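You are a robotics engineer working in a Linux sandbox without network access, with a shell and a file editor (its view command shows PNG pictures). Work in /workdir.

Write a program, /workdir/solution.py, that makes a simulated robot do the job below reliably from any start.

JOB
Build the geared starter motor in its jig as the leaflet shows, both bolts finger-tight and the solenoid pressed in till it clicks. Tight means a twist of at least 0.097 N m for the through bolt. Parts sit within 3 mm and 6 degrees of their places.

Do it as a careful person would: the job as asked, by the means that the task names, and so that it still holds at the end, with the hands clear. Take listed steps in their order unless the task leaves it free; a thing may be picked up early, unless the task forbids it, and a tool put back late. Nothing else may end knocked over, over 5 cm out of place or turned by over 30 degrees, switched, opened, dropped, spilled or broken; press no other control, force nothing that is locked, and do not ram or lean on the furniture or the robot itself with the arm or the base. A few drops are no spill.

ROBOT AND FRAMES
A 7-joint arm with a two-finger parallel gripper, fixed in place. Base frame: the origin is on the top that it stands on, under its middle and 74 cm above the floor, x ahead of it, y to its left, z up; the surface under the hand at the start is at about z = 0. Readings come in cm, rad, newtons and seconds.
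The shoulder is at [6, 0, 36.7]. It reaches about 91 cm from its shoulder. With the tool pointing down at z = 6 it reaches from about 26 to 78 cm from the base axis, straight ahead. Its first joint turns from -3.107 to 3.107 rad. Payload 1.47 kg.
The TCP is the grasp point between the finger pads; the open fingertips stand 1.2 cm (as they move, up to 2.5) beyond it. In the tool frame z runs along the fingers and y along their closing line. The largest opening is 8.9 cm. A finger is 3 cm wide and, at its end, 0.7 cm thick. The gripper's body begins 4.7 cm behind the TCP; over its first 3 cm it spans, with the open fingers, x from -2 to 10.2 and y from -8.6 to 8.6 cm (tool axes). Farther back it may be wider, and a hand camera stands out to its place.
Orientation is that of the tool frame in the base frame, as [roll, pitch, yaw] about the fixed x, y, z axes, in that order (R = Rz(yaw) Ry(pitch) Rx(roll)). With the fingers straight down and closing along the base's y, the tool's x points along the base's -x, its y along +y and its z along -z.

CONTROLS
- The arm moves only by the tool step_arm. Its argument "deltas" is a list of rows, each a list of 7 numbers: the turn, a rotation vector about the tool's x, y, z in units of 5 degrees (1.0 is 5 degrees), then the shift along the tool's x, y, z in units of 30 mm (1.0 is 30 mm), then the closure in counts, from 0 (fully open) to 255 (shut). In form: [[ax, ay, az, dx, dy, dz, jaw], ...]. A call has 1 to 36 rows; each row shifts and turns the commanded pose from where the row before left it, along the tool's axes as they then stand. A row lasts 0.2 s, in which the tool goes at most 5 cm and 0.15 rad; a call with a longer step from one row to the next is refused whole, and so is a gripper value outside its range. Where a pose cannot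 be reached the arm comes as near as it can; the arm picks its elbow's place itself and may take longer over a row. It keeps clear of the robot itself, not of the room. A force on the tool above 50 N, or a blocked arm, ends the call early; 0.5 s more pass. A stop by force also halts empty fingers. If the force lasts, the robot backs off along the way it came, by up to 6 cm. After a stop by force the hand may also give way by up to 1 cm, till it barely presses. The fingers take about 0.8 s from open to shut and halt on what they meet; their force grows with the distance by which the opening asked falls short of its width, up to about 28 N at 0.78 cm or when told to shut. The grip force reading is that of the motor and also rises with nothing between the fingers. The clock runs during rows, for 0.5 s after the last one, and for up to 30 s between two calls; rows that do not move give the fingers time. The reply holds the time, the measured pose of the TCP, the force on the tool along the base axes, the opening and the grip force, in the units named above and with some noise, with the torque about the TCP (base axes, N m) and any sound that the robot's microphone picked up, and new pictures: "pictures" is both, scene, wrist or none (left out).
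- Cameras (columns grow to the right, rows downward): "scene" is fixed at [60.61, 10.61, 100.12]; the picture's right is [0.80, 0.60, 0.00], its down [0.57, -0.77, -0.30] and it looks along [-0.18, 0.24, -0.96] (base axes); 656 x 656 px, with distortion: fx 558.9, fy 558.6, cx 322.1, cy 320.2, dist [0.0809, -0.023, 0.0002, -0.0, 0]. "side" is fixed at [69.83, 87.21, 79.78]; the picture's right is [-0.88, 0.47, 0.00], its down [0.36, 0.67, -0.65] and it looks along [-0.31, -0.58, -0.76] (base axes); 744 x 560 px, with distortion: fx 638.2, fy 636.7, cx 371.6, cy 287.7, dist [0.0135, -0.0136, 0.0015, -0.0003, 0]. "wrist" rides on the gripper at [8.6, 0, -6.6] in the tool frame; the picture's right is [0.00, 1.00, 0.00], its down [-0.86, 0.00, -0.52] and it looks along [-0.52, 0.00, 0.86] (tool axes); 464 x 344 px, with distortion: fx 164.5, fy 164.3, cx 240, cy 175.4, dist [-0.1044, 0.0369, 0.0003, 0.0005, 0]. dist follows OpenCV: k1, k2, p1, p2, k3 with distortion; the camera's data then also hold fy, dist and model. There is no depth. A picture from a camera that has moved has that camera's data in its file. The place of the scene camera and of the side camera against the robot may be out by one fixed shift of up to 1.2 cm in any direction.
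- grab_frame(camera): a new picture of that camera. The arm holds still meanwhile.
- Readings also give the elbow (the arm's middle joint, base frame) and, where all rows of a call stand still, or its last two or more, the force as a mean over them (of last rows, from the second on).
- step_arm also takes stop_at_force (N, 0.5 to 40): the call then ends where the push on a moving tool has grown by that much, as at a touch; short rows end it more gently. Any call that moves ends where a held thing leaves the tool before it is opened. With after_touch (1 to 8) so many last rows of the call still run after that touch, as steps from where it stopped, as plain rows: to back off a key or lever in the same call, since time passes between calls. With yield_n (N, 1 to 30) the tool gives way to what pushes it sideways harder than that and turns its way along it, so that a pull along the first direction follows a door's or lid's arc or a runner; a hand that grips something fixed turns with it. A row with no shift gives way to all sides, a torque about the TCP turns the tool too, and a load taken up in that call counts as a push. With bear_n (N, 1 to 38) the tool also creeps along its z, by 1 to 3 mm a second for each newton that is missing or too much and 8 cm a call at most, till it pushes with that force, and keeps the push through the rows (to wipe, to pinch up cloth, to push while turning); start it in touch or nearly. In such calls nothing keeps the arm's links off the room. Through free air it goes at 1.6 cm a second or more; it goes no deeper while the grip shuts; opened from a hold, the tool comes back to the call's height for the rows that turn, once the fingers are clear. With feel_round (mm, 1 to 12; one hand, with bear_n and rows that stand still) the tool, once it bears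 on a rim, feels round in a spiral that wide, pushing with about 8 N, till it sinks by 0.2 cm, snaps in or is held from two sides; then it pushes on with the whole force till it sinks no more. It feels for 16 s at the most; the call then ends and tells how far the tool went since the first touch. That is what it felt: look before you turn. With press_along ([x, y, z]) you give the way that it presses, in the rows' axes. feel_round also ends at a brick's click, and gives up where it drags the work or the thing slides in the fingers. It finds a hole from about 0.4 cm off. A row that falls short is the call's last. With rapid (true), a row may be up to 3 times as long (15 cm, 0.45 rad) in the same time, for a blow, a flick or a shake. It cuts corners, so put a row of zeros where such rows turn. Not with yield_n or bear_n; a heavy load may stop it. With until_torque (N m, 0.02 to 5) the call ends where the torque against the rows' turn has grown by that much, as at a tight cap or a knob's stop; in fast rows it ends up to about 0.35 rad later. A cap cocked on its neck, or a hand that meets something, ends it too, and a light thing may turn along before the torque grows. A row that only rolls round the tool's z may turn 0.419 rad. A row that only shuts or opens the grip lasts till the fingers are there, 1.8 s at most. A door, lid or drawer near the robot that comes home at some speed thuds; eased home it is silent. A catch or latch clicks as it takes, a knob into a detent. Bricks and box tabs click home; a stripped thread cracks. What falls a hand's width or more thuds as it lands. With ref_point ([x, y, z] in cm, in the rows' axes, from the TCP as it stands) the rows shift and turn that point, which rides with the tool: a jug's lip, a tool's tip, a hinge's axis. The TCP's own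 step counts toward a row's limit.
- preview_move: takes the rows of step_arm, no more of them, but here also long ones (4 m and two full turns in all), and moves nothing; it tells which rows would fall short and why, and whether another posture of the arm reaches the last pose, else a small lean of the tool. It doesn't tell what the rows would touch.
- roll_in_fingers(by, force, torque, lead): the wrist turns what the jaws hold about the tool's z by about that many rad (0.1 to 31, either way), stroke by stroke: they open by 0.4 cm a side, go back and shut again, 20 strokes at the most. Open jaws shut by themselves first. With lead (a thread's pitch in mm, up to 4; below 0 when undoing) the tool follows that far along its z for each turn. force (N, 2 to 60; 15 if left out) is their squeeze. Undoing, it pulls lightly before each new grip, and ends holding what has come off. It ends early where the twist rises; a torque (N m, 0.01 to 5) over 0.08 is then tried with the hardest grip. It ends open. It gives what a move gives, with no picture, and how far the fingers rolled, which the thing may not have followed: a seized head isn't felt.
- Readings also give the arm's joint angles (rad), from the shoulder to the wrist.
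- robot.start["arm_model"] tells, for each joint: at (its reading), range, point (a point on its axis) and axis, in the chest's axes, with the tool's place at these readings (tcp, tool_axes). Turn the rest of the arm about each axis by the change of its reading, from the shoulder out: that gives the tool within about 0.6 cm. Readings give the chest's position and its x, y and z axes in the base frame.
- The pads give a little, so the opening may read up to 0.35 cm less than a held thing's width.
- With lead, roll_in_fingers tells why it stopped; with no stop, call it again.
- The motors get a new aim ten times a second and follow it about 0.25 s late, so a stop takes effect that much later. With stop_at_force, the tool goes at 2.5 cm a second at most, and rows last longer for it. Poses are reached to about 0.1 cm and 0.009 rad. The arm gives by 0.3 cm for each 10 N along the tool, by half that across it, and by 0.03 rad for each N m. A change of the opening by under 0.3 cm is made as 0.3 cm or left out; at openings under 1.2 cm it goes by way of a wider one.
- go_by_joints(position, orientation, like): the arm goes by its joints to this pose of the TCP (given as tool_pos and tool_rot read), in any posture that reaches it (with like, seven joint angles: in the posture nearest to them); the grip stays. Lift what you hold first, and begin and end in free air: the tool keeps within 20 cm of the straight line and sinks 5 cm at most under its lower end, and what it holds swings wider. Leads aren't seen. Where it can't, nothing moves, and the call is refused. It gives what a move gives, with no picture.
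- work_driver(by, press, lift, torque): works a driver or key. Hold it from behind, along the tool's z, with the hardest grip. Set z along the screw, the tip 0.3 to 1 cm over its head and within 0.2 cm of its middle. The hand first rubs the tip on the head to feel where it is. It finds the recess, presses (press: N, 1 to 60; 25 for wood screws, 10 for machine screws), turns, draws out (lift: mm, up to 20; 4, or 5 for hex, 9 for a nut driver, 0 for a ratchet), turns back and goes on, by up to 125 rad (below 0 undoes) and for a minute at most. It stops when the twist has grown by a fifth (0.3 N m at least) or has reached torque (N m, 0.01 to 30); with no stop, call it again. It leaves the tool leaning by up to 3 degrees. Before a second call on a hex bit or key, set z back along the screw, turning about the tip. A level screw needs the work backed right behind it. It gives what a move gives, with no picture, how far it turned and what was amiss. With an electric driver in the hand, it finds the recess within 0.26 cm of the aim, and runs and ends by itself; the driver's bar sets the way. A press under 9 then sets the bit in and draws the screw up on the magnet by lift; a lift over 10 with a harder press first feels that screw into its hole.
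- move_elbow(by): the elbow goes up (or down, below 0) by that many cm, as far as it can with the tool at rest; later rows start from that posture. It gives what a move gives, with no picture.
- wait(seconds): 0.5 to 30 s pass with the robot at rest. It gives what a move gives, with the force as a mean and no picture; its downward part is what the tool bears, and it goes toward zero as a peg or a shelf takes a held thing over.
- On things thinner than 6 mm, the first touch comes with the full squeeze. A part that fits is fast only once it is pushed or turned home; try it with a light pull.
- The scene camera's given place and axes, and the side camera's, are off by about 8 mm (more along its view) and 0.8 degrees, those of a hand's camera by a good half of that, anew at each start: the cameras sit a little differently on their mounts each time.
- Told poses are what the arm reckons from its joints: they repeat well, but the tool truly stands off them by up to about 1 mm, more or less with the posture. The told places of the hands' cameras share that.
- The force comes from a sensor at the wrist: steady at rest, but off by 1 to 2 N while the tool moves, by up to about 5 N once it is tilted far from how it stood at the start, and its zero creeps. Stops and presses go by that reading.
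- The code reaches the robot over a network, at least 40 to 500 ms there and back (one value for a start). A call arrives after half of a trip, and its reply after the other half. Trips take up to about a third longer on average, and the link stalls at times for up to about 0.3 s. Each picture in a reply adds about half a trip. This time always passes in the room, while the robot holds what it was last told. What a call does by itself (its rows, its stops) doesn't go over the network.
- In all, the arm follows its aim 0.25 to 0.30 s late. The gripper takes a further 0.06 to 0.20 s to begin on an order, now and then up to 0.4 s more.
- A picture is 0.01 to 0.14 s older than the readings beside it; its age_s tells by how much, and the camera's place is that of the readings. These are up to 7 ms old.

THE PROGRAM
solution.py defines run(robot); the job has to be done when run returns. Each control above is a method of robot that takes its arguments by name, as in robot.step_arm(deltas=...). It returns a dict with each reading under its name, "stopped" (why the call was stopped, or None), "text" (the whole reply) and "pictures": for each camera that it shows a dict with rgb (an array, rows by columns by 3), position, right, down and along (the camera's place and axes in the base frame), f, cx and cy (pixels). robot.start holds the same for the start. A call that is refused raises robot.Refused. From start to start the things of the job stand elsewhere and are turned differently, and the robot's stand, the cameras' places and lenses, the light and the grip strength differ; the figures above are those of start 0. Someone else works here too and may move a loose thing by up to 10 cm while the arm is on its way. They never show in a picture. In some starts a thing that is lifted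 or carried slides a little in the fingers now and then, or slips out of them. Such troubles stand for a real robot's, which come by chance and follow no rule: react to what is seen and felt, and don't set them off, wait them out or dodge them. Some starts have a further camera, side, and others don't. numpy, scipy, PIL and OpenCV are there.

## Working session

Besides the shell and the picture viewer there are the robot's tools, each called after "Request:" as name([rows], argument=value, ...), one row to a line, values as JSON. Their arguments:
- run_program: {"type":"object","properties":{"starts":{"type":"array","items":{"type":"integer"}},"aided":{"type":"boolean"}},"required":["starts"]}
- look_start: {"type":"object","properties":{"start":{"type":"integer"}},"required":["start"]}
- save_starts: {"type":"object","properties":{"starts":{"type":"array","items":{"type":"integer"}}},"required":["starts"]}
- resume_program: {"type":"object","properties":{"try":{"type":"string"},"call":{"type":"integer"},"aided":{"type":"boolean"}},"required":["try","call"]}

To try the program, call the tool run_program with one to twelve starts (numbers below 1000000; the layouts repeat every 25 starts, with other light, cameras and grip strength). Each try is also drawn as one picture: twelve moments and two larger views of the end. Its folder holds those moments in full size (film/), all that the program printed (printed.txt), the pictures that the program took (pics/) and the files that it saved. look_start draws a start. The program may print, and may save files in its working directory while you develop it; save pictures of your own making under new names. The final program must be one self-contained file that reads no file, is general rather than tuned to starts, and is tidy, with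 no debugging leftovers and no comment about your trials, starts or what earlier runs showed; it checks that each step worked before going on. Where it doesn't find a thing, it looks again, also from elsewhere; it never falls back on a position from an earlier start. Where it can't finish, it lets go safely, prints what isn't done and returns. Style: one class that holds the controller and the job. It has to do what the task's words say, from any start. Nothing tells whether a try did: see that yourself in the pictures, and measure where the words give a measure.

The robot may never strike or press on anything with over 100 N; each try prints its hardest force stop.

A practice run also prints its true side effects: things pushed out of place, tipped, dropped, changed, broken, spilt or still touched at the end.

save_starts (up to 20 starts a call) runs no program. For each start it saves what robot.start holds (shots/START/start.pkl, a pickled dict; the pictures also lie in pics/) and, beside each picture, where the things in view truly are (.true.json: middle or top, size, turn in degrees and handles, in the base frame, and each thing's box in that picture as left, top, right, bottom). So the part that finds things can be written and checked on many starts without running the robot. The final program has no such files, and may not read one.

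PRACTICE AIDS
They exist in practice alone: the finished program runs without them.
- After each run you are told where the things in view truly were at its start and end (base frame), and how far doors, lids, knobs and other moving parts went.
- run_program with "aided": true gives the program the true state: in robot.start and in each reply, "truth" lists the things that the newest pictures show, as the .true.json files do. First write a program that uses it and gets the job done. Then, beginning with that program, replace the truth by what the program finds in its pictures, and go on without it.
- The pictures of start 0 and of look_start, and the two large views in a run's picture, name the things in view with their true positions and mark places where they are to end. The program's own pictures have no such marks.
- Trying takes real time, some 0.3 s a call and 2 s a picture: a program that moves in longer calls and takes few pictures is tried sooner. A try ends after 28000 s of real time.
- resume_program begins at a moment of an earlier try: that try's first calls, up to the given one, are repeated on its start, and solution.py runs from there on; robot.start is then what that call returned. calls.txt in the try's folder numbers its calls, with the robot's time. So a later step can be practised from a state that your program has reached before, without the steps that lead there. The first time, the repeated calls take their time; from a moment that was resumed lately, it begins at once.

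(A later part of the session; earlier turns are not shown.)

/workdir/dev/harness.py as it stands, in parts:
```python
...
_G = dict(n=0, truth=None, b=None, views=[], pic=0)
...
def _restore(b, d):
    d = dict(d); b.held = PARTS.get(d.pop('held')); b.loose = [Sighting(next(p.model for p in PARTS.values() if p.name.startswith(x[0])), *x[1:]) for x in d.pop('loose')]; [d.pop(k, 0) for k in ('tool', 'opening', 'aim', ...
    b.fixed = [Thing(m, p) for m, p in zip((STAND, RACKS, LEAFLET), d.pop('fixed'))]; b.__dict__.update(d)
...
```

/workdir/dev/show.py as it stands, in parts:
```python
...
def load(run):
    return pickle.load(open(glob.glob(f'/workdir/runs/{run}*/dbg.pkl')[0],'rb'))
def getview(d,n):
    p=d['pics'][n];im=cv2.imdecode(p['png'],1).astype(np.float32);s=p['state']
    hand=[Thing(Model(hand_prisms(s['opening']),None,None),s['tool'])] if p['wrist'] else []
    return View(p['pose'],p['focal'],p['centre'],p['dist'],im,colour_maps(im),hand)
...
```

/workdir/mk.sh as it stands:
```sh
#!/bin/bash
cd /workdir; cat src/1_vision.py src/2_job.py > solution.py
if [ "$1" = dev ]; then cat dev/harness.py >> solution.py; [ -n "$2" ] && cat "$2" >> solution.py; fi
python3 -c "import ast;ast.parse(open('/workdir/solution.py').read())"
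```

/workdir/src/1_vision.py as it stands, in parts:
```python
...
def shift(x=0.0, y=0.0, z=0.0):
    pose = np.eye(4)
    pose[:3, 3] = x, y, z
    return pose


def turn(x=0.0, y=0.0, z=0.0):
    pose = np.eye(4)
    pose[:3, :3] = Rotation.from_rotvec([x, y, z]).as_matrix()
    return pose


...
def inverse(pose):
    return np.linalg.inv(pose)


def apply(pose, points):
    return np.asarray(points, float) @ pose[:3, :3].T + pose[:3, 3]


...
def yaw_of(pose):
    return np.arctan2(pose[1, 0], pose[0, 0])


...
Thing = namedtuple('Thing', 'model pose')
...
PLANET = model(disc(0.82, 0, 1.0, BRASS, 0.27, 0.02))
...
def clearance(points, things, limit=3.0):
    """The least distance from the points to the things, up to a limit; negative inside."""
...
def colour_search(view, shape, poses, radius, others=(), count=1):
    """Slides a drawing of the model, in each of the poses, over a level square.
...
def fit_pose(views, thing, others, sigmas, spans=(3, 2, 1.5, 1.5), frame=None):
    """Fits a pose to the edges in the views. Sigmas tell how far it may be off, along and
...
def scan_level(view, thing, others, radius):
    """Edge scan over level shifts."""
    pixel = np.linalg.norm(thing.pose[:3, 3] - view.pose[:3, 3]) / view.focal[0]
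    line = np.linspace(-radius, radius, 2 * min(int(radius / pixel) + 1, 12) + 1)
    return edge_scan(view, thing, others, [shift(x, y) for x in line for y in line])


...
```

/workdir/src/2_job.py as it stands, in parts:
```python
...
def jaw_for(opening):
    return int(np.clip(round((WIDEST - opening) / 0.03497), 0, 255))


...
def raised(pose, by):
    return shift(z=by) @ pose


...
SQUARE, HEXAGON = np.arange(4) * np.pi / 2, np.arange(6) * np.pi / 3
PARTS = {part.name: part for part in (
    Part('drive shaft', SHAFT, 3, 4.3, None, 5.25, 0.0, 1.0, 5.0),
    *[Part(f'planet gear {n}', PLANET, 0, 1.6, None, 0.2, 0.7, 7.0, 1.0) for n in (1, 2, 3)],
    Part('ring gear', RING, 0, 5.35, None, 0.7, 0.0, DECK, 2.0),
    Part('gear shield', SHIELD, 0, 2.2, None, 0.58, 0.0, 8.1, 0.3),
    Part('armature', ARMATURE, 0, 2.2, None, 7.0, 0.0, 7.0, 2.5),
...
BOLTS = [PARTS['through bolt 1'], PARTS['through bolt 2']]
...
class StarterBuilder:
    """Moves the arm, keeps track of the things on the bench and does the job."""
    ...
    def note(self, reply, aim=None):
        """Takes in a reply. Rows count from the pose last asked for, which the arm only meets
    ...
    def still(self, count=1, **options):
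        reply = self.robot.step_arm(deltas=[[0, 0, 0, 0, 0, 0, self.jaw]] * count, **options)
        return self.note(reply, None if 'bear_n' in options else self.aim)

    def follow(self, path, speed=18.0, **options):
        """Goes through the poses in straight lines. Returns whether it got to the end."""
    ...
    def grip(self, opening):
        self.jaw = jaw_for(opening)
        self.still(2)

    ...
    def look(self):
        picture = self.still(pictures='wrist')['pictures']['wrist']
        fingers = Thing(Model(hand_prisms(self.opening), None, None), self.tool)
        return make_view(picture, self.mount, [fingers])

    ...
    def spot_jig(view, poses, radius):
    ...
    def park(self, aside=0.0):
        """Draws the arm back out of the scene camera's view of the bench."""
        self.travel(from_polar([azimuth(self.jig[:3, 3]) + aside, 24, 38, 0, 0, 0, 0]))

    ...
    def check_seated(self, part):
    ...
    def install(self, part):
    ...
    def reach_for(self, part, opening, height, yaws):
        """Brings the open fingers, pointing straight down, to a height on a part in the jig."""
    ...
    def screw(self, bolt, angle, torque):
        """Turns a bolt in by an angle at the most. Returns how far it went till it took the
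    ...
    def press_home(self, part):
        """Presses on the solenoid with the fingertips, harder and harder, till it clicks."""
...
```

View /workdir/dev/a.png

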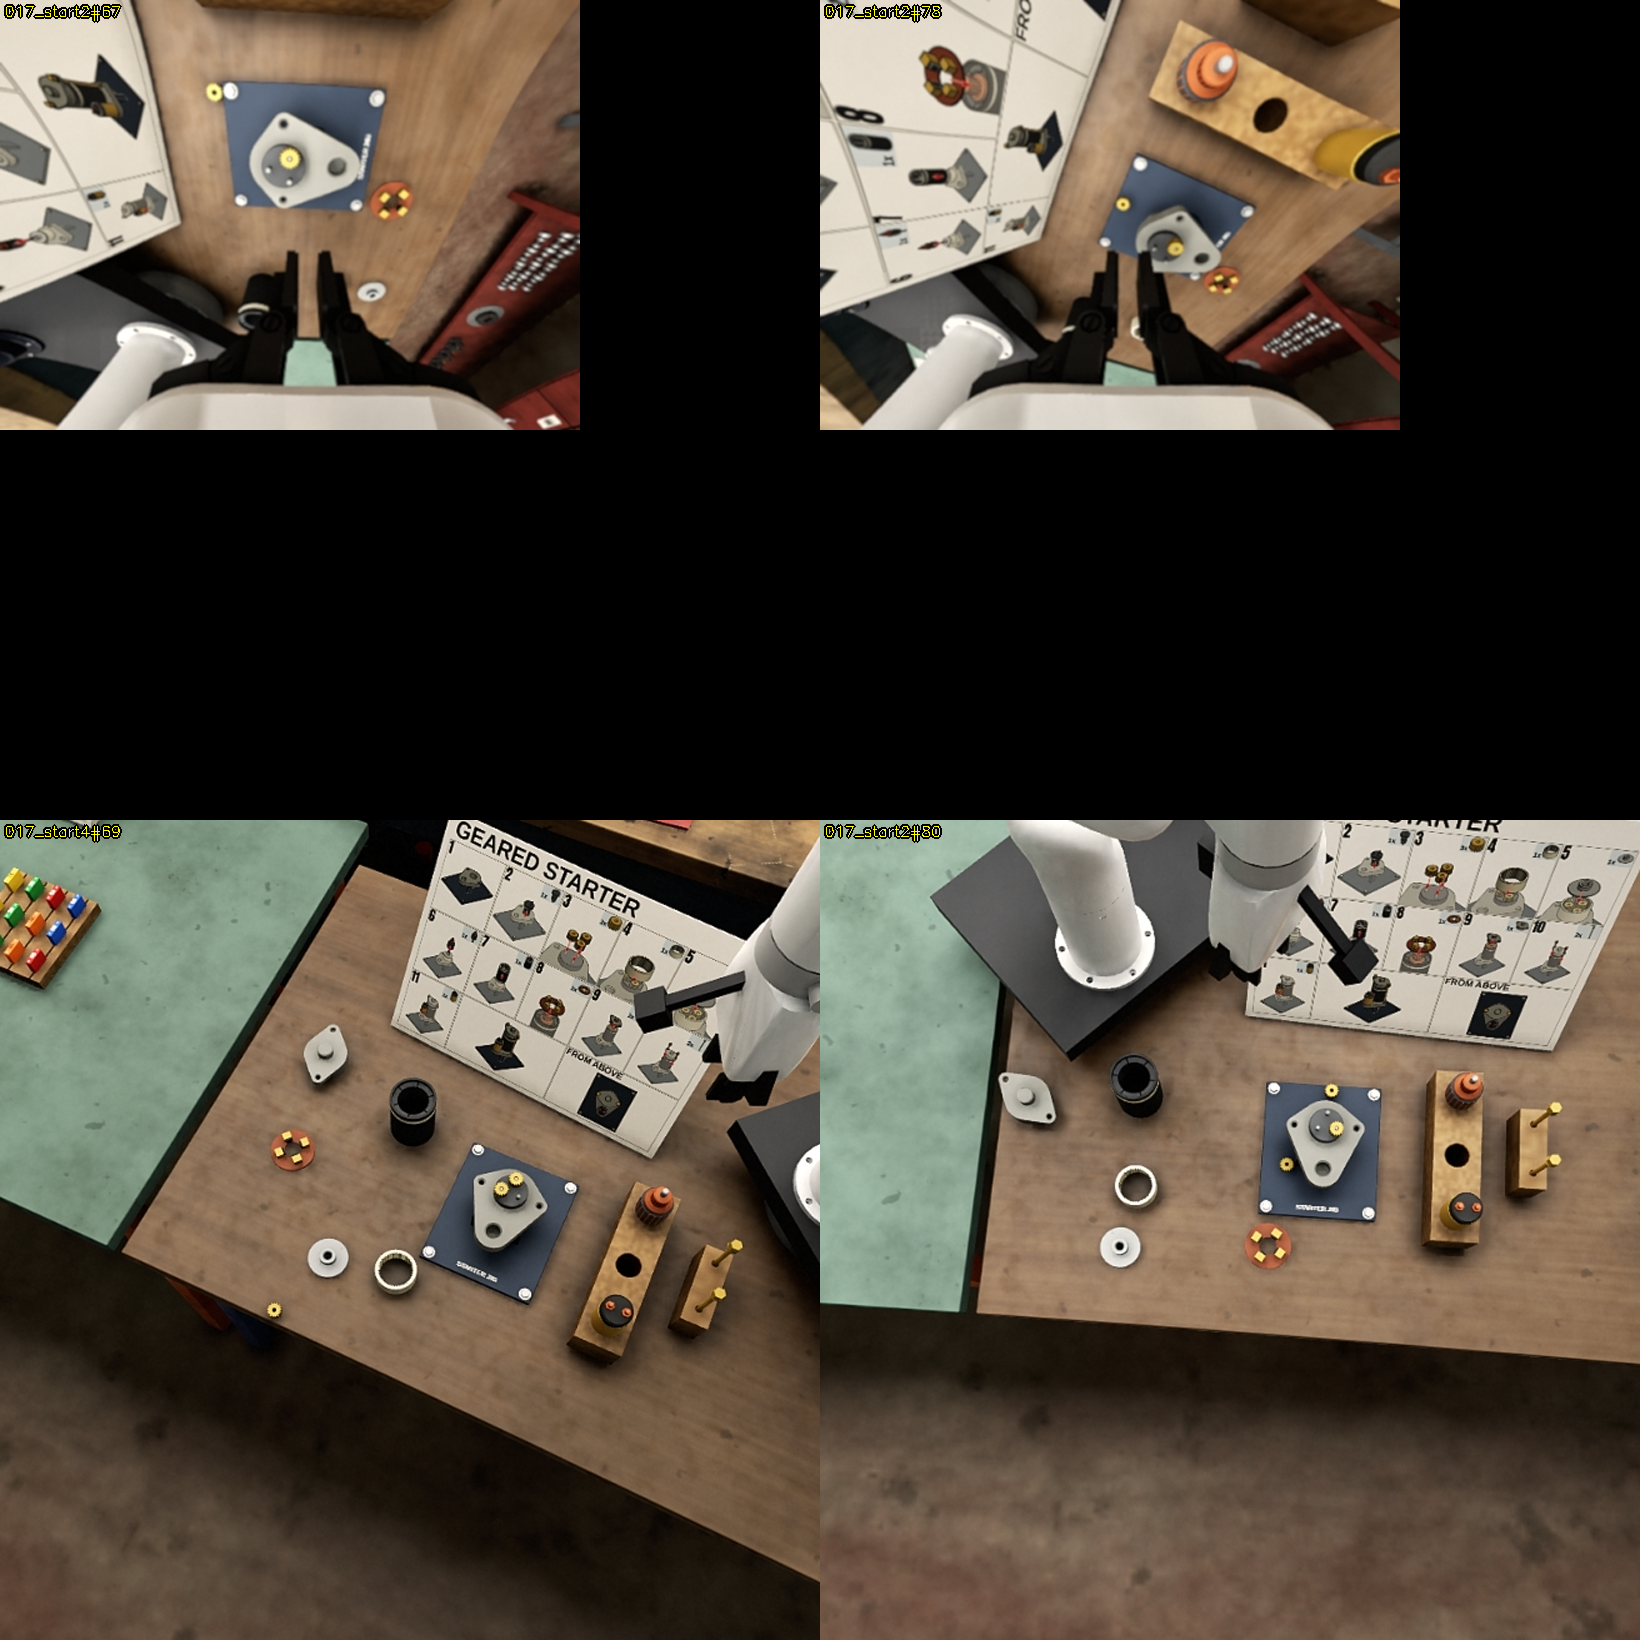

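```bash
cd /workdir
cat dev/mkres.py; python3 dev/mkres.py 017_start3 203 > dev/x.py; cat >> dev/x.py <<'E'
def _tr(b, name, near):
    b.look()
    return min((t for t in _G['truth'] if t['name'] == name), key=lambda t: np.linalg.norm(np.array(t['centre'][:2]) - near))
def _twist(b, bolt, top):
    b.reach_for(bolt, bolt.width + 1.2, bolt.tips + 0.1, HEXAGON)
    z = b.still(4)['torque'][2]
    b.grip(-1); start = b.aim
    for i in range(1, 40):
        b.follow([start @ turn(z=0.06 * i)])
        r = b.still(3); t = _tr(b, 'through bolt', b.tool[:2, 3])
        print('TW', i, 'tool', round(np.degrees(yaw_of(b.tool)), 1), 'bolt', t['yaw'], t['foot_top_z'], 'T', round(r['torque'][2] - z, 3), 'F', r['wrist_force'], 'w', r['grip_width'], {k: v for k, v in t.items() if k not in ('name','centre','yaw','foot_top_z','size','box','boxes','tilt')} if i == 1 else '')
        if r['torque'][2] - z > top: break
    b.grip(2.4); b.follow([raised(b.aim, 3.0)], 5.0)
    print('AFTER', _tr(b, 'through bolt', b.tool[:2, 3])['yaw'], _tr(b, 'end cover', b.tool[:2, 3]))
def _main(b):
    _restore(b, _ST)
    print(b.reply.keys())
    b.built['through bolt 1'] = raised(b.built['through bolt 1'], -0.58)
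    b.note(b.robot.roll_in_fingers(by=2.8, force=15, torque=0.06, lead=1.0))
    b.jaw = jaw_for(2.4); b.follow([raised(b.aim, 3.0)], 5.0)
    _twist(b, BOLTS[0], 0.13)
    b.screw(BOLTS[1], 12.0, 0.06)
    _twist(b, BOLTS[1], 0.13)
    _twist(b, BOLTS[0], 0.13)
    _twist(b, BOLTS[1], 0.25)
    b.clicked = False
    b.install(PARTS['solenoid']); b.press_home(PARTS['solenoid']); b.check_seated(PARTS['solenoid']); b.park()
E
./mk.sh dev dev/x.py
```

```text
import sys,pickle,base64
d=pickle.load(open(f'/workdir/runs/{sys.argv[1]}/dbg.pkl','rb'));n=int(sys.argv[2])
s=d['states'].get(n) or d['pics'][n]['state']
print('import base64\n_ST=pickle.loads(base64.b64decode(%r))'%base64.b64encode(pickle.dumps(s)))
```

Request:
resume_program(try="017_start3", call=209, aided=true)

```text
start 3: the program ran to its end; ended at 1202 s after 437 calls; force stops 0; side effects: none; picture: runs/018_start3/film.png
truly, at the start (base frame, cm): drive shaft middle [27.8, -25.8, 3.5], turned 162.0 degrees; planet gear middle [38.4, -62.6, 0.5], turned 106.0 degrees; planet gear middle [34.5, -30.0, 0.5], turned 118.0 degrees; planet gear middle [16.3, -25.5, 0.5], turned -30.0 degrees; ring gear middle [35.1, -40.4, 1.2], turned -29.0 degrees; gear shield middle [30.8, -68.4, 0.7], turned -100.0 degrees; armature middle [14.7, -19.0, 7.6], turned 90.0 degrees; field casing middle [11.2, -54.3, 4.1], turned -76.0 degrees; brush plate middle [34.5, -53.4, 0.7], turned -154.0 degrees; end cover middle [17.0, -70.1, 1.6], turned 162.0 degrees; through bolt middle [24.2, -9.5, 6.3], turned 90.0 degrees; through bolt middle [17.8, -9.5, 6.3], turned 90.0 degrees; solenoid middle [30.3, -19.0, 7.9], turned 90.0 degrees
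truly, at the end (base frame, cm): drive shaft middle [20.0, -36.0, 4.5], turned -149.0 degrees; planet gear middle [20.7, -34.8, 7.5], turned 48.0 degrees; planet gear middle [18.7, -36.1, 7.5], turned -106.0 degrees; planet gear middle [20.7, -37.2, 7.5], turned -149.0 degrees; ring gear middle [20.0, -36.0, 7.2], turned -88.0 degrees; gear shield middle [20.0, -36.0, 8.8], turned -99.0 degrees; armature middle [20.0, -36.0, 11.9], turned 90.0 degrees; field casing middle [20.0, -36.1, 10.1], turned -60.0 degrees; brush plate middle [20.0, -36.0, 14.8], turned -179.0 degrees; end cover middle [19.9, -36.0, 16.1], turned 90.0 degrees; through bolt middle [20.0, -40.0, 11.3], turned 37.0 degrees; through bolt middle [20.0, -32.0, 11.3], turned 11.0 degrees; solenoid middle [25.6, -36.0, 8.5], turned 90.0 degrees; leaflet middle [-8.2, -44.9, 13.3], turned 99.0 degrees
```

```bash
cd /workdir && grep -E "^TW|^AFTER|dict_keys| roll |^!!" runs/018_start3/printed.txt | sed 's/ \[5.0, 17.6\]//' | cut -c1-210; echo; awk '/^== pick solenoid/{p=1} p' runs/018_start3/printed.txt | sed 's/  */ /g; s/ Tz [^ ]*//' | cut -c1-150 | grep -v "^ *$"
```

```text
dict_keys(['stopped', 'text', 't', 'tool_pos', 'tool_rot', 'wrist_force', 'mean force', 'torque', 'grip_width', 'gripper_force', 'joint angles', 'elbow', 'chest position', 'chest axes', 'fingers rolled', 'strok
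  #1 t699.4 roll by=2.8 forc=15 torq=0.06 lead=1.0 p [19.98, -32.04, 19.45] F [-0.2, -0.3, 0.3] Tz 0.0 w 1.89 0.0 e 53 fingers rolled: 2.793 strokes: 2
TW 1 tool -63.5 bolt 116.0 T 0.01 F [-0.4, -0.2, 0.5] w 1.18 {}
TW 2 tool -66.7 bolt 113.0 T 0.01 F [-0.2, -0.1, 0.4] w 1.18 
TW 3 tool -70.3 bolt 109.0 T 0.01 F [-0.4, -0.2, 0.5] w 1.18 
TW 4 tool -74.0 bolt 106.0 T -0.01 F [-1.2, -3.0, 0.2] w 1.18 
TW 5 tool -77.5 bolt 102.0 T 0.01 F [-2.7, -2.7, 0.2] w 1.18 
TW 6 tool -80.8 bolt 99.0 T 0.02 F [-3.2, -2.8, 0.3] w 1.18 
TW 7 tool -84.1 bolt 96.0 T 0.01 F [-2.8, -2.6, 0.2] w 1.18 
TW 8 tool -87.7 bolt 92.0 T 0.01 F [-3.2, -2.6, 0.2] w 1.18 
TW 9 tool -90.9 bolt 89.0 T 0.01 F [-2.7, -2.6, 0.1] w 1.18 
TW 10 tool -94.4 bolt 86.0 T 0.02 F [-3.5, -5.1, 0.3] w 1.18 
TW 11 tool -98.1 bolt 82.0 T 0.02 F [-5.7, -4.7, 0.0] w 1.18 
TW 12 tool -101.2 bolt 79.0 T 0.02 F [-5.6, -4.4, 0.1] w 1.18 
TW 13 tool -104.8 bolt 75.0 T 0.02 F [-5.5, -5.1, 0.3] w 1.18 
TW 14 tool -108.1 bolt 72.0 T 0.03 F [-5.4, -4.5, 0.2] w 1.18 
TW 15 tool -111.7 bolt 69.0 T 0.01 F [-7.6, -4.7, 0.4] w 1.18 
TW 16 tool -115.1 bolt 65.0 T 0.02 F [-8.2, -7.0, 0.3] w 1.18 
TW 17 tool -118.7 bolt 62.0 T 0.03 F [-8.2, -6.8, 0.5] w 1.18 
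TW 18 tool -122.2 bolt 58.0 T 0.02 F [-10.4, -6.4, 0.3] w 1.18 
TW 19 tool -125.3 bolt 55.0 T 0.02 F [-10.5, -6.8, 0.4] w 1.18 
TW 20 tool -128.7 bolt 52.0 T 0.02 F [-10.1, -6.5, 0.4] w 1.18 
TW 21 tool -132.3 bolt 48.0 T 0.03 F [-13.0, -6.8, 0.7] w 1.18 
TW 22 tool -135.8 bolt 45.0 T 0.03 F [-12.5, -6.1, 0.3] w 1.18 
TW 23 tool -139.2 bolt 42.0 T 0.03 F [-12.8, -6.3, 0.4] w 1.18 
TW 24 tool -142.7 bolt 38.0 T 0.05 F [-15.0, -6.1, 0.1] w 1.18 
TW 25 tool -146.2 bolt 35.0 T 0.05 F [-14.5, -5.8, 0.3] w 1.18 
TW 26 tool -149.2 bolt 32.0 T 0.06 F [-15.0, -6.1, 0.2] w 1.18 
TW 27 tool -152.9 bolt 29.0 T 0.08 F [-13.8, -5.6, 0.1] w 1.26 
TW 28 tool -156.3 bolt 26.0 T 0.09 F [-14.7, -6.0, 0.3] w 1.26 
TW 29 tool -159.8 bolt 23.0 T 0.12 F [-14.0, -5.7, 0.2] w 1.26 
TW 30 tool -163.0 bolt 20.0 T 0.13 F [-13.7, -3.9, 0.6] w 1.26 
TW 31 tool -166.3 bolt 18.0 T 0.13 F [-11.6, -3.8, 0.1] w 1.26 
TW 32 tool -170.2 bolt 16.0 T 0.12 F [-11.0, -4.7, -0.1] w 1.29 
TW 33 tool -173.1 bolt 15.0 T 0.1 F [-9.5, -5.8, 0.1] w 1.29 
TW 34 tool -176.9 bolt 14.0 T 0.09 F [-7.6, -5.7, 0.3] w 1.33 
TW 35 tool 179.6 bolt 13.0 T 0.09 F [-4.6, -5.6, 0.5] w 1.33 
TW 36 tool 176.1 bolt 12.0 T 0.1 F [-4.4, -3.4, 0.4] w 1.37 
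TW 37 tool 172.6 bolt 12.0 T 0.11 F [-2.1, -3.6, 0.3] w 1.37 
TW 38 tool 169.3 bolt 11.0 T 0.11 F [-0.6, -6.6, 0.2] w 1.37 
TW 39 tool 166.1 bolt 11.0 T 0.1 F [5.8, -4.9, 0.6] w 1.37 
AFTER 11.0 {'name': 'end cover', 'centre': [20.0, -36.0, 16.1], 'size': [9.8, 6.2, 3.2], 'yaw': 90.0, 'tilt': 1, 'foot_top_z': [14.5, 17.8]}
  #136 t867.0 roll by=12.0 forc=15 torq=0.06 lead=1.0 p [19.99, -40.04, 19.4] F [-0.2, -0.3, 0.2] Tz 0.0 w 1.89 0.0 e 64 fingers rolled: 3.037 strokes: 4 stopped: the twist at the wrist rose to the torque asked
  #137 t878.4 roll by=1.5 forc=15 torq=0.06 lead=1.0 p [19.98, -40.05, 19.37] F [-0.1, -0.1, 0.5] Tz 0.01 w 1.89 0.1 e 64 fingers rolled: 0.035 strokes: 2 stopped: the twist at the wrist rose to the torque aske
TW 1 tool -67.0 bolt 117.0 T 0.04 F [0.1, -0.3, 0.2] w 1.26 {}
TW 2 tool -70.6 bolt 112.0 T 0.03 F [0.5, -1.4, 0.1] w 1.26 
TW 3 tool -74.4 bolt 109.0 T 0.03 F [-1.8, -2.3, -2.8] w 1.26 
TW 4 tool -77.6 bolt 105.0 T 0.03 F [-2.4, -2.3, -2.9] w 1.26 
TW 5 tool -80.9 bolt 102.0 T 0.04 F [-2.1, -2.0, -2.6] w 1.26 
TW 6 tool -84.5 bolt 98.0 T 0.03 F [-2.5, 0.5, -1.0] w 1.26 
TW 7 tool -87.7 bolt 95.0 T 0.03 F [-3.3, 0.5, -1.2] w 1.26 
TW 8 tool -91.3 bolt 91.0 T 0.03 F [-2.8, 0.8, -0.9] w 1.26 
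TW 9 tool -94.6 bolt 88.0 T 0.03 F [-2.6, 1.0, -2.2] w 1.26 
TW 10 tool -98.1 bolt 84.0 T 0.04 F [-3.5, 1.3, -1.9] w 1.26 
TW 11 tool -101.8 bolt 81.0 T 0.04 F [-3.1, 1.3, -1.6] w 1.26 
TW 12 tool -105.0 bolt 78.0 T 0.04 F [-4.7, 1.7, -1.3] w 1.26 
TW 13 tool -108.6 bolt 74.0 T 0.06 F [-4.9, 2.0, -0.8] w 1.26 
TW 14 tool -112.1 bolt 71.0 T 0.06 F [-5.2, 1.0, -1.6] w 1.26 
TW 15 tool -115.3 bolt 68.0 T 0.08 F [-5.3, 1.2, -1.8] w 1.26 
TW 16 tool -119.0 bolt 64.0 T 0.06 F [-4.7, 1.9, -1.1] w 1.26 
TW 17 tool -122.4 bolt 61.0 T 0.06 F [-4.7, 1.9, -1.4] w 1.26 
TW 18 tool -125.8 bolt 58.0 T 0.06 F [-5.1, 1.1, -2.0] w 1.26 
TW 19 tool -129.2 bolt 55.0 T 0.08 F [-4.7, 1.1, -1.8] w 1.26 
TW 20 tool -132.7 bolt 51.0 T 0.08 F [-4.6, 1.8, -1.6] w 1.26 
TW 21 tool -136.1 bolt 48.0 T 0.11 F [-4.7, 1.3, -1.7] w 1.26 
TW 22 tool -139.4 bolt 46.0 T 0.1 F [-5.2, 1.1, -1.4] w 1.26 
TW 23 tool -143.0 bolt 45.0 T 0.1 F [-6.2, 2.1, -0.6] w 1.29 
TW 24 tool -146.5 bolt 44.0 T 0.08 F [-5.0, 4.0, -0.1] w 1.33 
TW 25 tool -149.9 bolt 44.0 T 0.06 F [-4.9, 4.0, 0.1] w 1.33 
TW 26 tool -153.3 bolt 44.0 T 0.12 F [-5.4, 4.3, 0.1] w 1.37 
TW 27 tool -156.7 bolt 43.0 T 0.1 F [-5.2, 4.0, 0.3] w 1.37 
TW 28 tool -160.4 bolt 43.0 T 0.1 F [-5.2, 4.1, 0.1] w 1.37 
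TW 29 tool -163.6 bolt 43.0 T 0.0 F [-4.0, 5.1, 0.0] w 1.37 
TW 30 tool -166.8 bolt 43.0 T 0.07 F [-3.9, 5.1, 0.2] w 1.41 
TW 31 tool -170.3 bolt 43.0 T 0.09 F [-3.5, 5.0, -0.1] w 1.37 
TW 32 tool -173.8 bolt 43.0 T 0.02 F [-2.3, 4.4, 0.1] w 1.37 
TW 33 tool -177.3 bolt 43.0 T 0.05 F [-2.1, 4.0, 0.1] w 1.37 
TW 34 tool 179.2 bolt 43.0 T -0.04 F [-2.5, 4.8, 0.1] w 1.37 
TW 35 tool 175.8 bolt 43.0 T -0.02 F [-0.2, 4.0, 0.3] w 1.33 
TW 36 tool 172.4 bolt 43.0 T -0.04 F [-0.2, 3.9, 0.1] w 1.29 
TW 37 tool 168.7 bolt 43.0 T -0.05 F [-1.5, 4.3, 0.3] w 1.29 
TW 38 tool 165.7 bolt 43.0 T -0.05 F [-0.6, 5.0, 0.7] w 1.26 
TW 39 tool 162.4 bolt 43.0 T 0.09 F [-0.9, 3.5, 0.2] w 1.18 
AFTER 43.0 {'name': 'end cover', 'centre': [19.9, -36.0, 16.1], 'size': [9.8, 6.2, 3.2], 'yaw': 90.0, 'tilt': 0, 'foot_top_z': [14.5, 17.7]}
TW 1 tool -52.6 bolt 11.0 T 0.22 F [3.0, 0.7, 0.1] w 1.26 {}
AFTER 11.0 {'name': 'end cover', 'centre': [19.9, -36.0, 16.1], 'size': [9.8, 6.2, 3.2], 'yaw': 90.0, 'tilt': 0, 'foot_top_z': [14.5, 17.7]}
TW 1 tool -78.4 bolt 43.0 T 0.1 F [-0.2, -0.9, 0.4] w 1.18 {}
TW 2 tool -81.8 bolt 42.0 T 0.09 F [-3.1, -0.4, 0.6] w 1.26 
TW 3 tool -85.2 bolt 42.0 T 0.12 F [-2.1, -3.7, 0.1] w 1.29 
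TW 4 tool -88.8 bolt 41.0 T 0.11 F [-2.6, -1.6, 0.5] w 1.29 
TW 5 tool -92.3 bolt 41.0 T 0.03 F [-2.9, -1.0, 0.2] w 1.33 
TW 6 tool -95.8 bolt 40.0 T 0.15 F [-3.6, -0.6, 0.2] w 1.37 
TW 7 tool -99.1 bolt 40.0 T 0.09 F [-4.9, -2.2, 0.2] w 1.37 
TW 8 tool -102.6 bolt 40.0 T 0.02 F [-5.2, -0.3, 0.4] w 1.37 
TW 9 tool -106.0 bolt 40.0 T 0.07 F [-5.3, -0.5, 0.3] w 1.37 
TW 10 tool -109.7 bolt 40.0 T 0.12 F [-5.1, -0.4, 0.3] w 1.41 
TW 11 tool -112.9 bolt 40.0 T -0.03 F [-5.2, -0.5, 0.0] w 1.37 
TW 12 tool -116.3 bolt 40.0 T -0.01 F [-7.0, 0.3, 0.2] w 1.37 
TW 13 tool -119.9 bolt 40.0 T 0.02 F [-7.1, 2.2, 0.6] w 1.37 
TW 14 tool -122.8 bolt 40.0 T 0.03 F [-7.1, 1.7, 0.3] w 1.37 
TW 15 tool -126.5 bolt 40.0 T -0.07 F [-7.0, 1.8, 0.3] w 1.33 
TW 16 tool -130.4 bolt 40.0 T -0.06 F [-7.8, 2.1, 0.6] w 1.29 
TW 17 tool -133.6 bolt 40.0 T -0.1 F [-6.8, 2.5, 0.3] w 1.29 
TW 18 tool -137.1 bolt 40.0 T -0.08 F [-8.4, 2.8, 1.0] w 1.26 
TW 19 tool -140.0 bolt 40.0 T 0.11 F [-6.5, 3.4, -0.8] w 1.18 
TW 20 tool -143.4 bolt 40.0 T 0.1 F [-6.2, 3.2, -0.8] w 1.26 
TW 21 tool -147.1 bolt 39.0 T 0.11 F [-6.7, 3.2, -0.8] w 1.29 
TW 22 tool -150.5 bolt 39.0 T 0.09 F [-6.0, 4.9, 0.1] w 1.29 
TW 23 tool -154.0 bolt 38.0 T 0.15 F [-6.7, 5.4, 0.4] w 1.33 
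TW 24 tool -157.5 bolt 38.0 T 0.11 F [-4.6, 4.9, -0.3] w 1.33 
TW 25 tool -161.1 bolt 38.0 T 0.07 F [-4.5, 5.3, 0.0] w 1.37 
TW 26 tool -164.6 bolt 37.0 T 0.09 F [-4.6, 5.1, 0.0] w 1.37 
TW 27 tool -168.0 bolt 37.0 T 0.08 F [-4.6, 7.0, 0.8] w 1.37 
TW 28 tool -171.2 bolt 37.0 T 0.09 F [-4.4, 7.3, 0.9] w 1.41 
TW 29 tool -174.7 bolt 37.0 T 0.07 F [-4.1, 7.2, 0.6] w 1.41 
TW 30 tool -178.2 bolt 37.0 T 0.06 F [-2.7, 6.7, 0.6] w 1.37 
TW 31 tool 178.3 bolt 37.0 T 0.03 F [-2.5, 6.9, 0.3] w 1.37 
TW 32 tool 175.1 bolt 37.0 T -0.05 F [-2.0, 7.0, 0.3] w 1.37 
TW 33 tool 171.5 bolt 37.0 T -0.02 F [-0.7, 5.2, -2.6] w 1.33 
TW 34 tool 168.0 bolt 37.0 T -0.06 F [-0.5, 5.2, -2.8] w 1.33 
TW 35 tool 164.5 bolt 37.0 T -0.06 F [-0.6, 4.9, -2.5] w 1.29 
TW 36 tool 161.3 bolt 37.0 T -0.07 F [0.1, 4.9, -2.5] w 1.26 
TW 37 tool 157.9 bolt 37.0 T -0.04 F [0.5, 6.1, -0.4] w 1.18 
TW 38 tool 154.9 bolt 37.0 T 0.07 F [0.8, 5.8, -0.3] w 1.26 
TW 39 tool 151.2 bolt 37.0 T 0.12 F [0.9, 5.6, -0.4] w 1.26 
AFTER 37.0 {'name': 'end cover', 'centre': [19.9, -36.0, 16.1], 'size': [9.8, 6.2, 3.2], 'yaw': 90.0, 'tilt': 0, 'foot_top_z': [14.5, 17.7]}

== pick solenoid after call 406
 #407 t1152.9 step delt=11 p [20.13, -38.25, 28.62] F [0.1, -0.5, -0.3] w 5.59 0.1 e 66
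 #408 t1155.5 step delt=10 p [20.2, -36.3, 33.98] F [-0.2, -0.4, 0.1] w 5.59 0.1 e 66
 #409 t1159.4 go_b p [20.15, -36.29, 33.98] F [0.1, -0.3, -0.1] w 5.59 0.0 e 66
 grasp [-0.657 31.182 10.487 0.656 -0. -0. 0. ]
 #410 t1162.6 step delt=12 p [30.8, -19.12, 16.06] F [0.4, -0.5, 0.5] w 5.59 0.0 e 67
 #411 t1163.4 step delt=1 pict=wrist p [30.81, -19.16, 16.08] F [0.3, -0.4, 0.3] w 5.59 0.1 e 67
 fit solenoid 0.87 [ 30.25 -19.01 4.1 0. 0. 90.24] d [-0.04 0.03 -0. ] truth [30.3, -19.0, 7.9] foot 4.1 yaw 90.0 tilt 0
 grasp [-0.657 31.131 10.487 0.661 -0. -0. 0. ]
 #412 t1166.7 step delt=13 stop=5 p [30.6, -19.01, 10.49] F [0.1, -0.5, 0.3] w 5.59 0.0 e 66
 #413 t1167.5 step delt=1 pict=wrist p [30.58, -18.98, 10.46] F [0.1, -0.3, 0.2] w 5.59 0.1 e 66
 fit solenoid 0.58 [ 30.19 -19. 4.08 0. 0. 88.24] d [-0.07 0.01 -0.02] truth [30.3, -19.0, 7.9] foot 4.1 yaw 90.0 tilt 0
 fit solenoid 0.68 [ 30.23 -19.01 4.09 0. 0. 90.24] d [-0.02 0. -0.01] truth [30.3, -19.0, 7.9] foot 4.1 yaw 90.0 tilt 0
 #414 t1169.0 step delt=2 p [30.57, -18.98, 10.47] F [-0.1, -0.4, 0.2] w 4.0 28.2 e 66
 #415 t1169.8 step delt=1 pict=wrist p [30.57, -18.98, 10.47] F [-0.2, -0.1, 0.8] w 4.0 28.0 e 66
 fit solenoid 0.45 [ 30.21 -18.98 4.09 0.05 0.15 90.68] d [-0.02 -0. -0. ] truth [30.3, -19.0, 7.9] foot 4.1 yaw 90.0 tilt 0
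 #416 t1171.9 step delt=7 p [30.65, -18.98, 16.45] F [0.3, -0.3, -3.7] w 4.0 28.0 e 66
== place solenoid after call 416
 #417 t1175.2 step delt=13 p [25.97, -36.04, 14.41] F [0.5, 0.1, -3.4] w 4.0 28.2 e 65
 #418 t1176.0 step delt=1 pict=wrist p [25.99, -36.02, 14.41] F [0.2, -0.2, -3.6] w 4.0 27.9 e 65
 fit solenoid 0.50 [ 25.63 -36.02 8.03 -0.1 -0.12 89.3 ] d [-0. -0. -0.] truth [25.7, -36.0, 11.8] foot 8.0 yaw 89.0 tilt 0
 fit solenoid 0.57 [ 25.78 -36.03 8.02 -0.15 -1.8 89.57] d [ 0.1 -0.01 0.07] truth [25.7, -36.0, 11.8] foot 8.0 yaw 89.0 tilt 0
 in hand [-0.38 0. -6.38 -0. -0.01 90.05]
 fit jig 0.92 [ 20.01 -36. 0.06 0. 0. 89.91] d [-0.05 0.07 0.02] 
 #419 t1177.5 step delt=2 p [25.98, -36.03, 13.03] F [0.0, -0.4, -3.7] w 4.0 28.1 e 64
 #420 t1180.9 step delt=13 stop=8 p [25.93, -36.0, 11.22] F [0.0, -0.2, -2.7] w 4.0 27.5 e 64 stopped in row 13
 GAP -0.02 off [-0.06 0.01]
 #421 t1182.3 step delt=2 p [25.93, -36.02, 11.22] F [-0.1, -0.3, -0.1] w 4.85 0.1 e 64
 #422 t1184.3 step delt=7 p [26.0, -36.04, 16.69] F [0.3, -0.1, 0.2] w 4.85 0.0 e 65
 #423 t1185.1 step delt=1 pict=wrist p [26.0, -36.05, 16.67] F [0.1, -0.3, 0.2] w 4.85 0.2 e 65
 fit jig 0.90 [ 20.02 -35.99 0.06 0. 0. 89.94] d [0.01 0. 0. ] 
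 fit solenoid 0.81 [ 25.51 -36.04 4.79 -0.21 0.3 89.54] d [-0.1 -0.04 -0.07] truth [25.6, -36.0, 8.6] foot 4.8 yaw 90.0 tilt 0
 SEEN solenoid [-0.04 -5.5 4.73 0.3 0.21 -0.41] 0.81
== press_home solenoid after call 423
 #424 t1186.5 step delt=1 p [25.59, -35.98, 18.09] F [0.3, -0.5, 0.2] w 1.33 0.0 e 66
 #425 t1187.3 step delt=1 pict=wrist p [25.59, -35.98, 18.09] F [0.3, -0.3, -0.1] w 1.33 0.1 e 66
 fit jig 0.93 [ 20.04 -36. 0.06 0. 0. 90.02] d [ 0.02 -0. -0. ] 
 fit solenoid 0.83 [ 25.56 -36.05 4.82 -0.31 0.16 90.06] d [-0.08 -0.05 -0.04] truth [25.6, -36.0, 8.6] foot 4.8 yaw 90.0 tilt 0
 SEEN solenoid [-0.05 -5.52 4.76 0.16 0.31 0.04] 0.83
 #426 t1188.2 step delt=1 p [25.62, -36.02, 17.33] F [0.0, -0.4, -0.2] w 1.33 0.0 e 66
 #427 t1189.6 step delt=4 stop=6 p [25.64, -35.96, 15.29] F [0.3, -0.1, 0.0] w 1.33 0.0 e 65
 #428 t1191.1 step delt=10 stop=5 p [25.69, -36.01, 14.94] F [0.1, -0.1, 0.3] w 1.33 0.1 e 65 stopped in row 5
 #429 t1191.9 step delt=1 p [25.67, -36.04, 14.93] F [0.6, 0.7, 3.9] w 1.37 0.3 e 65
 #430 t1192.7 step delt=1 p [25.7, -36.04, 14.93] F [-0.8, 0.5, 6.0] w 1.37 0.3 e 65
 #431 t1193.5 step delt=1 p [25.7, -36.06, 14.92] F [-0.8, 1.6, 10.3] w 1.37 0.8 e 65
 #432 t1194.3 step delt=1 p [25.73, -36.11, 14.91] F [-1.1, 3.2, 14.5] w 1.41 1.2 e 65
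 #433 t1195.1 step delt=1 p [25.84, -36.25, 14.9] F [-0.9, 3.3, 17.7] w 1.41 1.6 e 65
 #434 t1196.1 step delt=1 p [25.68, -36.12, 14.83] F [-5.2, -0.4, 14.5] w 1.33 6.0 e 65 heard: snap
 #435 t1197.7 step delt=5 p [25.55, -35.79, 17.43] F [0.0, -0.2, 0.0] w 1.29 0.1 e 66
 #436 t1198.5 step delt=1 pict=wrist p [25.56, -35.79, 17.43] F [0.2, -0.1, 0.0] w 1.29 0.0 e 66
 fit jig 0.90 [ 20.03 -36.01 0.04 0. 0. 90.02] d [-0.01 -0.01 -0.02] 
 fit solenoid 0.82 [ 25.58 -36.03 4.77 -0.25 -0.03 89.71] d [-0.05 -0.02 -0.08] truth [25.6, -36.0, 8.5] foot 4.7 yaw 90.0 tilt 0
 SEEN solenoid [-0.02 -5.55 4.72 -0.03 0.25 -0.31] 0.82
 #437 t1202.4 step delt=13 p [14.68, -22.28, 37.98] F [0.0, -0.3, 0.0] w 1.29 0.0 e 59
END cpu 9
```

```bash
cd /workdir && for s in 1 3 5; do echo == $s; grep -E "fit through bolt.*foot 5\.[0-9]|fit end cover.*foot 14" runs/017_start$s/printed.txt | sed 's/.*fit \(.*\) [01]\.[0-9][0-9] .*truth/\1/' | uniq; done; ls runs; grep -E "roll|truth|TW" runs/012_start7/printed.txt | sed 's/  */ /g' | cut -c1-260 | head -30
```

```text
== 1
end cover 0.88 [  41.75    6.3    14.37   -0.39   -0.54 -134.83] d [ [41.7, 6.3, 16.1] foot 14.5 yaw 45.0 tilt 0
end cover 0.95 [  41.81    6.32   14.47    [41.7, 6.3, 16.1] foot 14.5 yaw 45.0 tilt 0
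through bolt 0.78 [44.67  9.19  5.56 -0.02 -0.37 95.57] d [ 0.01  [44.5, 9.2, 11.9] foot 5.6 yaw 33.0 tilt 0
end cover 0.93 [  41.8     6.27   14.54    [41.7, 6.3, 16.1] foot 14.5 yaw 46.0 tilt 0
through bolt 0.83 [ 39.     3.48   5.56  -0.06  -0.3  124.93] d [ [38.9, 3.5, 11.9] foot 5.6 yaw 30.0 tilt 0
through bolt 0.83 [ 38.95   3.46   5.61  -0.28  -0.23 127.74] d [ [38.9, 3.5, 11.9] foot 5.6 yaw 30.0 tilt 0
through bolt 0.78 [44.68  9.2   5.61 -0.21 -0.31 90.85] d [ [44.5, 9.2, 11.9] foot 5.6 yaw 33.0 tilt 0
through bolt 0.89 [ 39.     3.48   5.05  -0.21  -0.27 124.93] d [ [38.9, 3.6, 11.4] foot 5.1 yaw -113.0 tilt 0
through bolt 0.88 [44.67  9.17  5.03 -0.24 -0.32 89.5 ] d [ [44.5, 9.2, 11.3] foot 5.0 yaw -31.0 tilt 0
== 3
end cover 0.93 [ 20.03 -36.03  14.46  -0.37   0.33  90.42] d [ [20.1, -36.0, 16.1] foot 14.5 yaw 91.0 tilt 0
end cover 0.94 [ 20.12 -35.99  14.45  -0.16  -0.33  90.54] d [ [20.1, -36.0, 16.1] foot 14.5 yaw 91.0 tilt 0
through bolt 0.62 [ 20.   -32.     5.63   0.26   0.17 129.3 ] d [-0.01  [20.0, -32.0, 11.9] foot 5.6 yaw 59.0 tilt 0
end cover 0.95 [ 20.09 -36.02  14.52  -0.02  -0.24  90.3 ] d [ 0.04  [20.1, -35.9, 16.1] foot 14.5 yaw 91.0 tilt 0
through bolt [20.0, -40.0, 11.9] foot 5.6 yaw 46.0 tilt 0
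through bolt 0.86 [ 20.04 -40.04   5.59   0.04  -0.31  48.97] d [ [20.0, -40.0, 11.9] foot 5.6 yaw 46.0 tilt 0
through bolt 0.84 [ 20.05 -32.04   5.64   0.07  -0.11 127.97] d [ [20.0, -32.0, 11.9] foot 5.6 yaw 59.0 tilt 0
through bolt 0.88 [ 19.99 -40.09   5.05  -0.29   [20.0, -40.0, 11.4] foot 5.1 yaw -33.0 tilt 0
through bolt 1.00 [ 20.05 -32.03   5.03   0.21  -0.11 132.37] d [ 0.01  [20.0, -32.0, 11.3] foot 5.0 yaw 14.0 tilt 0
== 5
end cover 0.89 [25.   34.03 14.42  0.16  0.07 90.53] d [-0.03  [25.0, 34.0, 16.1] foot 14.5 yaw 91.0 tilt 0
end cover 0.98 [24.99 34.07 14.56 -0.08 -0.22 90.33] d [-0.03  [25.0, 34.0, 16.1] foot 14.5 yaw 91.0 tilt 0
through bolt 0.83 [ 25.05  38.07   5.54   0.28  -0.26 132.21] d [ 0.04  [25.0, 38.0, 11.9] foot 5.6 yaw 75.0 tilt 0
end cover 0.92 [25.06 33.97 14.59  [25.1, 34.0, 16.1] foot 14.5 yaw 91.0 tilt 0
through bolt [25.0, 30.0, 11.9] foot 5.6 yaw 74.0 tilt 0
through bolt 0.78 [ 25.    38.05   5.55   0.06  -0.06 121.16] d [-0.01  [25.0, 38.0, 11.9] foot 5.6 yaw 75.0 tilt 0
through bolt [25.0, 30.0, 11.4] foot 5.1 yaw -53.0 tilt 0
002_start1
004_start2
005_start2
006_start7
007_start7
008_start7
009_start7
010_start7
011_start7
012_start7
013_start7
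014_start7
015_start1
015_start2
015_start3
015_start4
016_start2
017_start1
017_start2
017_start3
017_start4
017_start5
017_start6
017_start8
017_start9
018_start3
 fit through bolt 0.65 [ 40.19 -11.97 5.6 0.09 0.27 156.25] d [ 0.08 0.1 -0.02] truth [40.3, -12.0, 11.9] foot 5.6 yaw 107.0 tilt 0
 fit through bolt 0.57 [ 40.23 -11.87 5.57 0.09 0.28 157.46] d [ 0.04 0.09 -0.03] truth [40.3, -12.0, 11.9] foot 5.6 yaw 107.0 tilt 0
 #7 t453.4 roll by=9.42 forc=15 torq=0.15 lead=1.0 p [40.28, -12.0, 19.76] F [-0.1, 0.3, -0.4] Tz 0.0 w 1.89 0.0 e 66 fingers rolled: 9.425 strokes: 5
[0.162, -0.155, -0.511, 2.608, -0.112, 0.667, 0.155] ['stopped', 'text', 't', 'tool_pos', 'tool_rot', 'wrist_force', 'mean force', 'torque', 'grip_width', 'gripper_force', 'joint angles', 'elbow', 'chest position', 'chest axes', 'fingers rolled', 'strokes', 't
 #9 t492.7 roll by=9.42 forc=15 torq=0.15 lead=1.0 p [40.3, -12.06, 19.49] F [-0.2, 0.8, -0.6] Tz -0.01 w 1.89 0.0 e 66 fingers rolled: 9.425 strokes: 5
[-0.04, -0.134, -0.307, 2.609, -0.045, 0.654, 0.105] ['stopped', 'text', 't', 'tool_pos', 'tool_rot', 'wrist_force', 'mean force', 'torque', 'grip_width', 'gripper_force', 'joint angles', 'elbow', 'chest position', 'chest axes', 'fingers rolled', 'strokes', 't
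 #11 t531.7 roll by=9.42 forc=15 torq=0.15 lead=1.0 p [40.26, -12.04, 19.4] F [-0.3, 0.7, -0.2] Tz 0.0 w 1.89 0.1 e 66 fingers rolled: 9.425 strokes: 5
[-0.124, -0.126, -0.223, 2.606, -0.014, 0.66, 0.073] ['stopped', 'text', 't', 'tool_pos', 'tool_rot', 'wrist_force', 'mean force', 'torque', 'grip_width', 'gripper_force', 'joint angles', 'elbow', 'chest position', 'chest axes', 'fingers rolled', 'strokes', 't
 #13 t571.1 roll by=9.42 forc=15 torq=0.15 lead=1.0 p [40.33, -12.08, 19.26] F [-0.3, 0.5, -0.5] Tz -0.01 w 1.89 0.1 e 66 fingers rolled: 9.425 strokes: 5
[-0.159, -0.115, -0.192, 2.599, 0.005, 0.663, 0.049] ['stopped', 'text', 't', 'tool_pos', 'tool_rot', 'wrist_force', 'mean force', 'torque', 'grip_width', 'gripper_force', 'joint angles', 'elbow', 'chest position', 'chest axes', 'fingers rolled', 'strokes', 't
 #15 t584.0 roll by=9.42 forc=15 torq=0.15 lead=1.0 p [40.34, -12.09, 19.23] F [-0.5, 0.6, -0.6] Tz 0.0 w 1.89 0.1 e 66 fingers rolled: 0.297 strokes: 2 stopped: the twist at the wrist rose to the torque asked for
[-0.188, -0.113, -0.161, 2.597, 0.003, 0.665, 0.454] ['stopped', 'text', 't', 'tool_pos', 'tool_rot', 'wrist_force', 'mean force', 'torque', 'grip_width', 'gripper_force', 'joint angles', 'elbow', 'chest position', 'chest axes', 'fingers rolled', 'strokes', 't
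```

```bash
cd /workdir
cat > dev/t1.py <<'E'
from show import *
d=load('017_start4')
for n in (7,69,73):
    v=getview(d,n);s=d['pics'][n]['state'];jig=s['jig']
    seen=StarterBuilder.spot_jig(v,[jig],5);v=v._replace(pose=jig@inverse(seen)@v.pose)
    for r in colour_search(v,PLANET,[shift(76.5,-12.1)],3,[],1):
        near=scan_level(v,Thing(PLANET,r.pose),[],.4)
        f=fit_pose([v],Thing(PLANET,near),[],[1,1,.02,0,0,0],(2.5,1.5,1.5));print(n,r.pose[:3,3],r.score,f.score,apply(inverse(jig),r.pose[:3,3]))
d=load('017_start6')
print([(k,m,round(s,2)) for k,m,p,s in d['fits'] if m=='through bolt'])
E
cd dev && python3 t1.py; cat ed.py
```

```text
7 [ 75.91 -11.31   0.  ] 0.9079731106758118 0.96875 [-21.63 -25.49   0.  ]
69 [ 76.3 -12.1   0. ] 0.8955414295196533 0.96875 [-21.52 -25.45   0.02]
73 [ 76.3 -12.1   0. ] 0.8969513773918152 0.96875 [-21.52 -25.45   0.02]
[(182, 'through bolt', 0.68), (184, 'through bolt', 0.32), (188, 'through bolt', 0.63), (190, 'through bolt', 0.39), (194, 'through bolt', 0.69), (196, 'through bolt', 0.32), (200, 'through bolt', 0.64), (202, 'through bolt', 0.34)]
class Ed:
    def __init__(s,f): s.f='/workdir/'+f; s.s=open(s.f).read()
    def r(s,a,b,n=1):
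        assert s.s.count(a)==n or (n==0 and a in s.s),(s.s.count(a),a); s.s=s.s.replace(a,b); return s
    def cut(s,a,b,new):
        assert s.s.count(a)==1,(s.s.count(a),a); i=s.s.index(a); j=s.s.index(b,i+len(a)); s.s=s.s[:i]+new+s.s[j:]; return s
    def w(s): open(s.f,'w').write(s.s)
```

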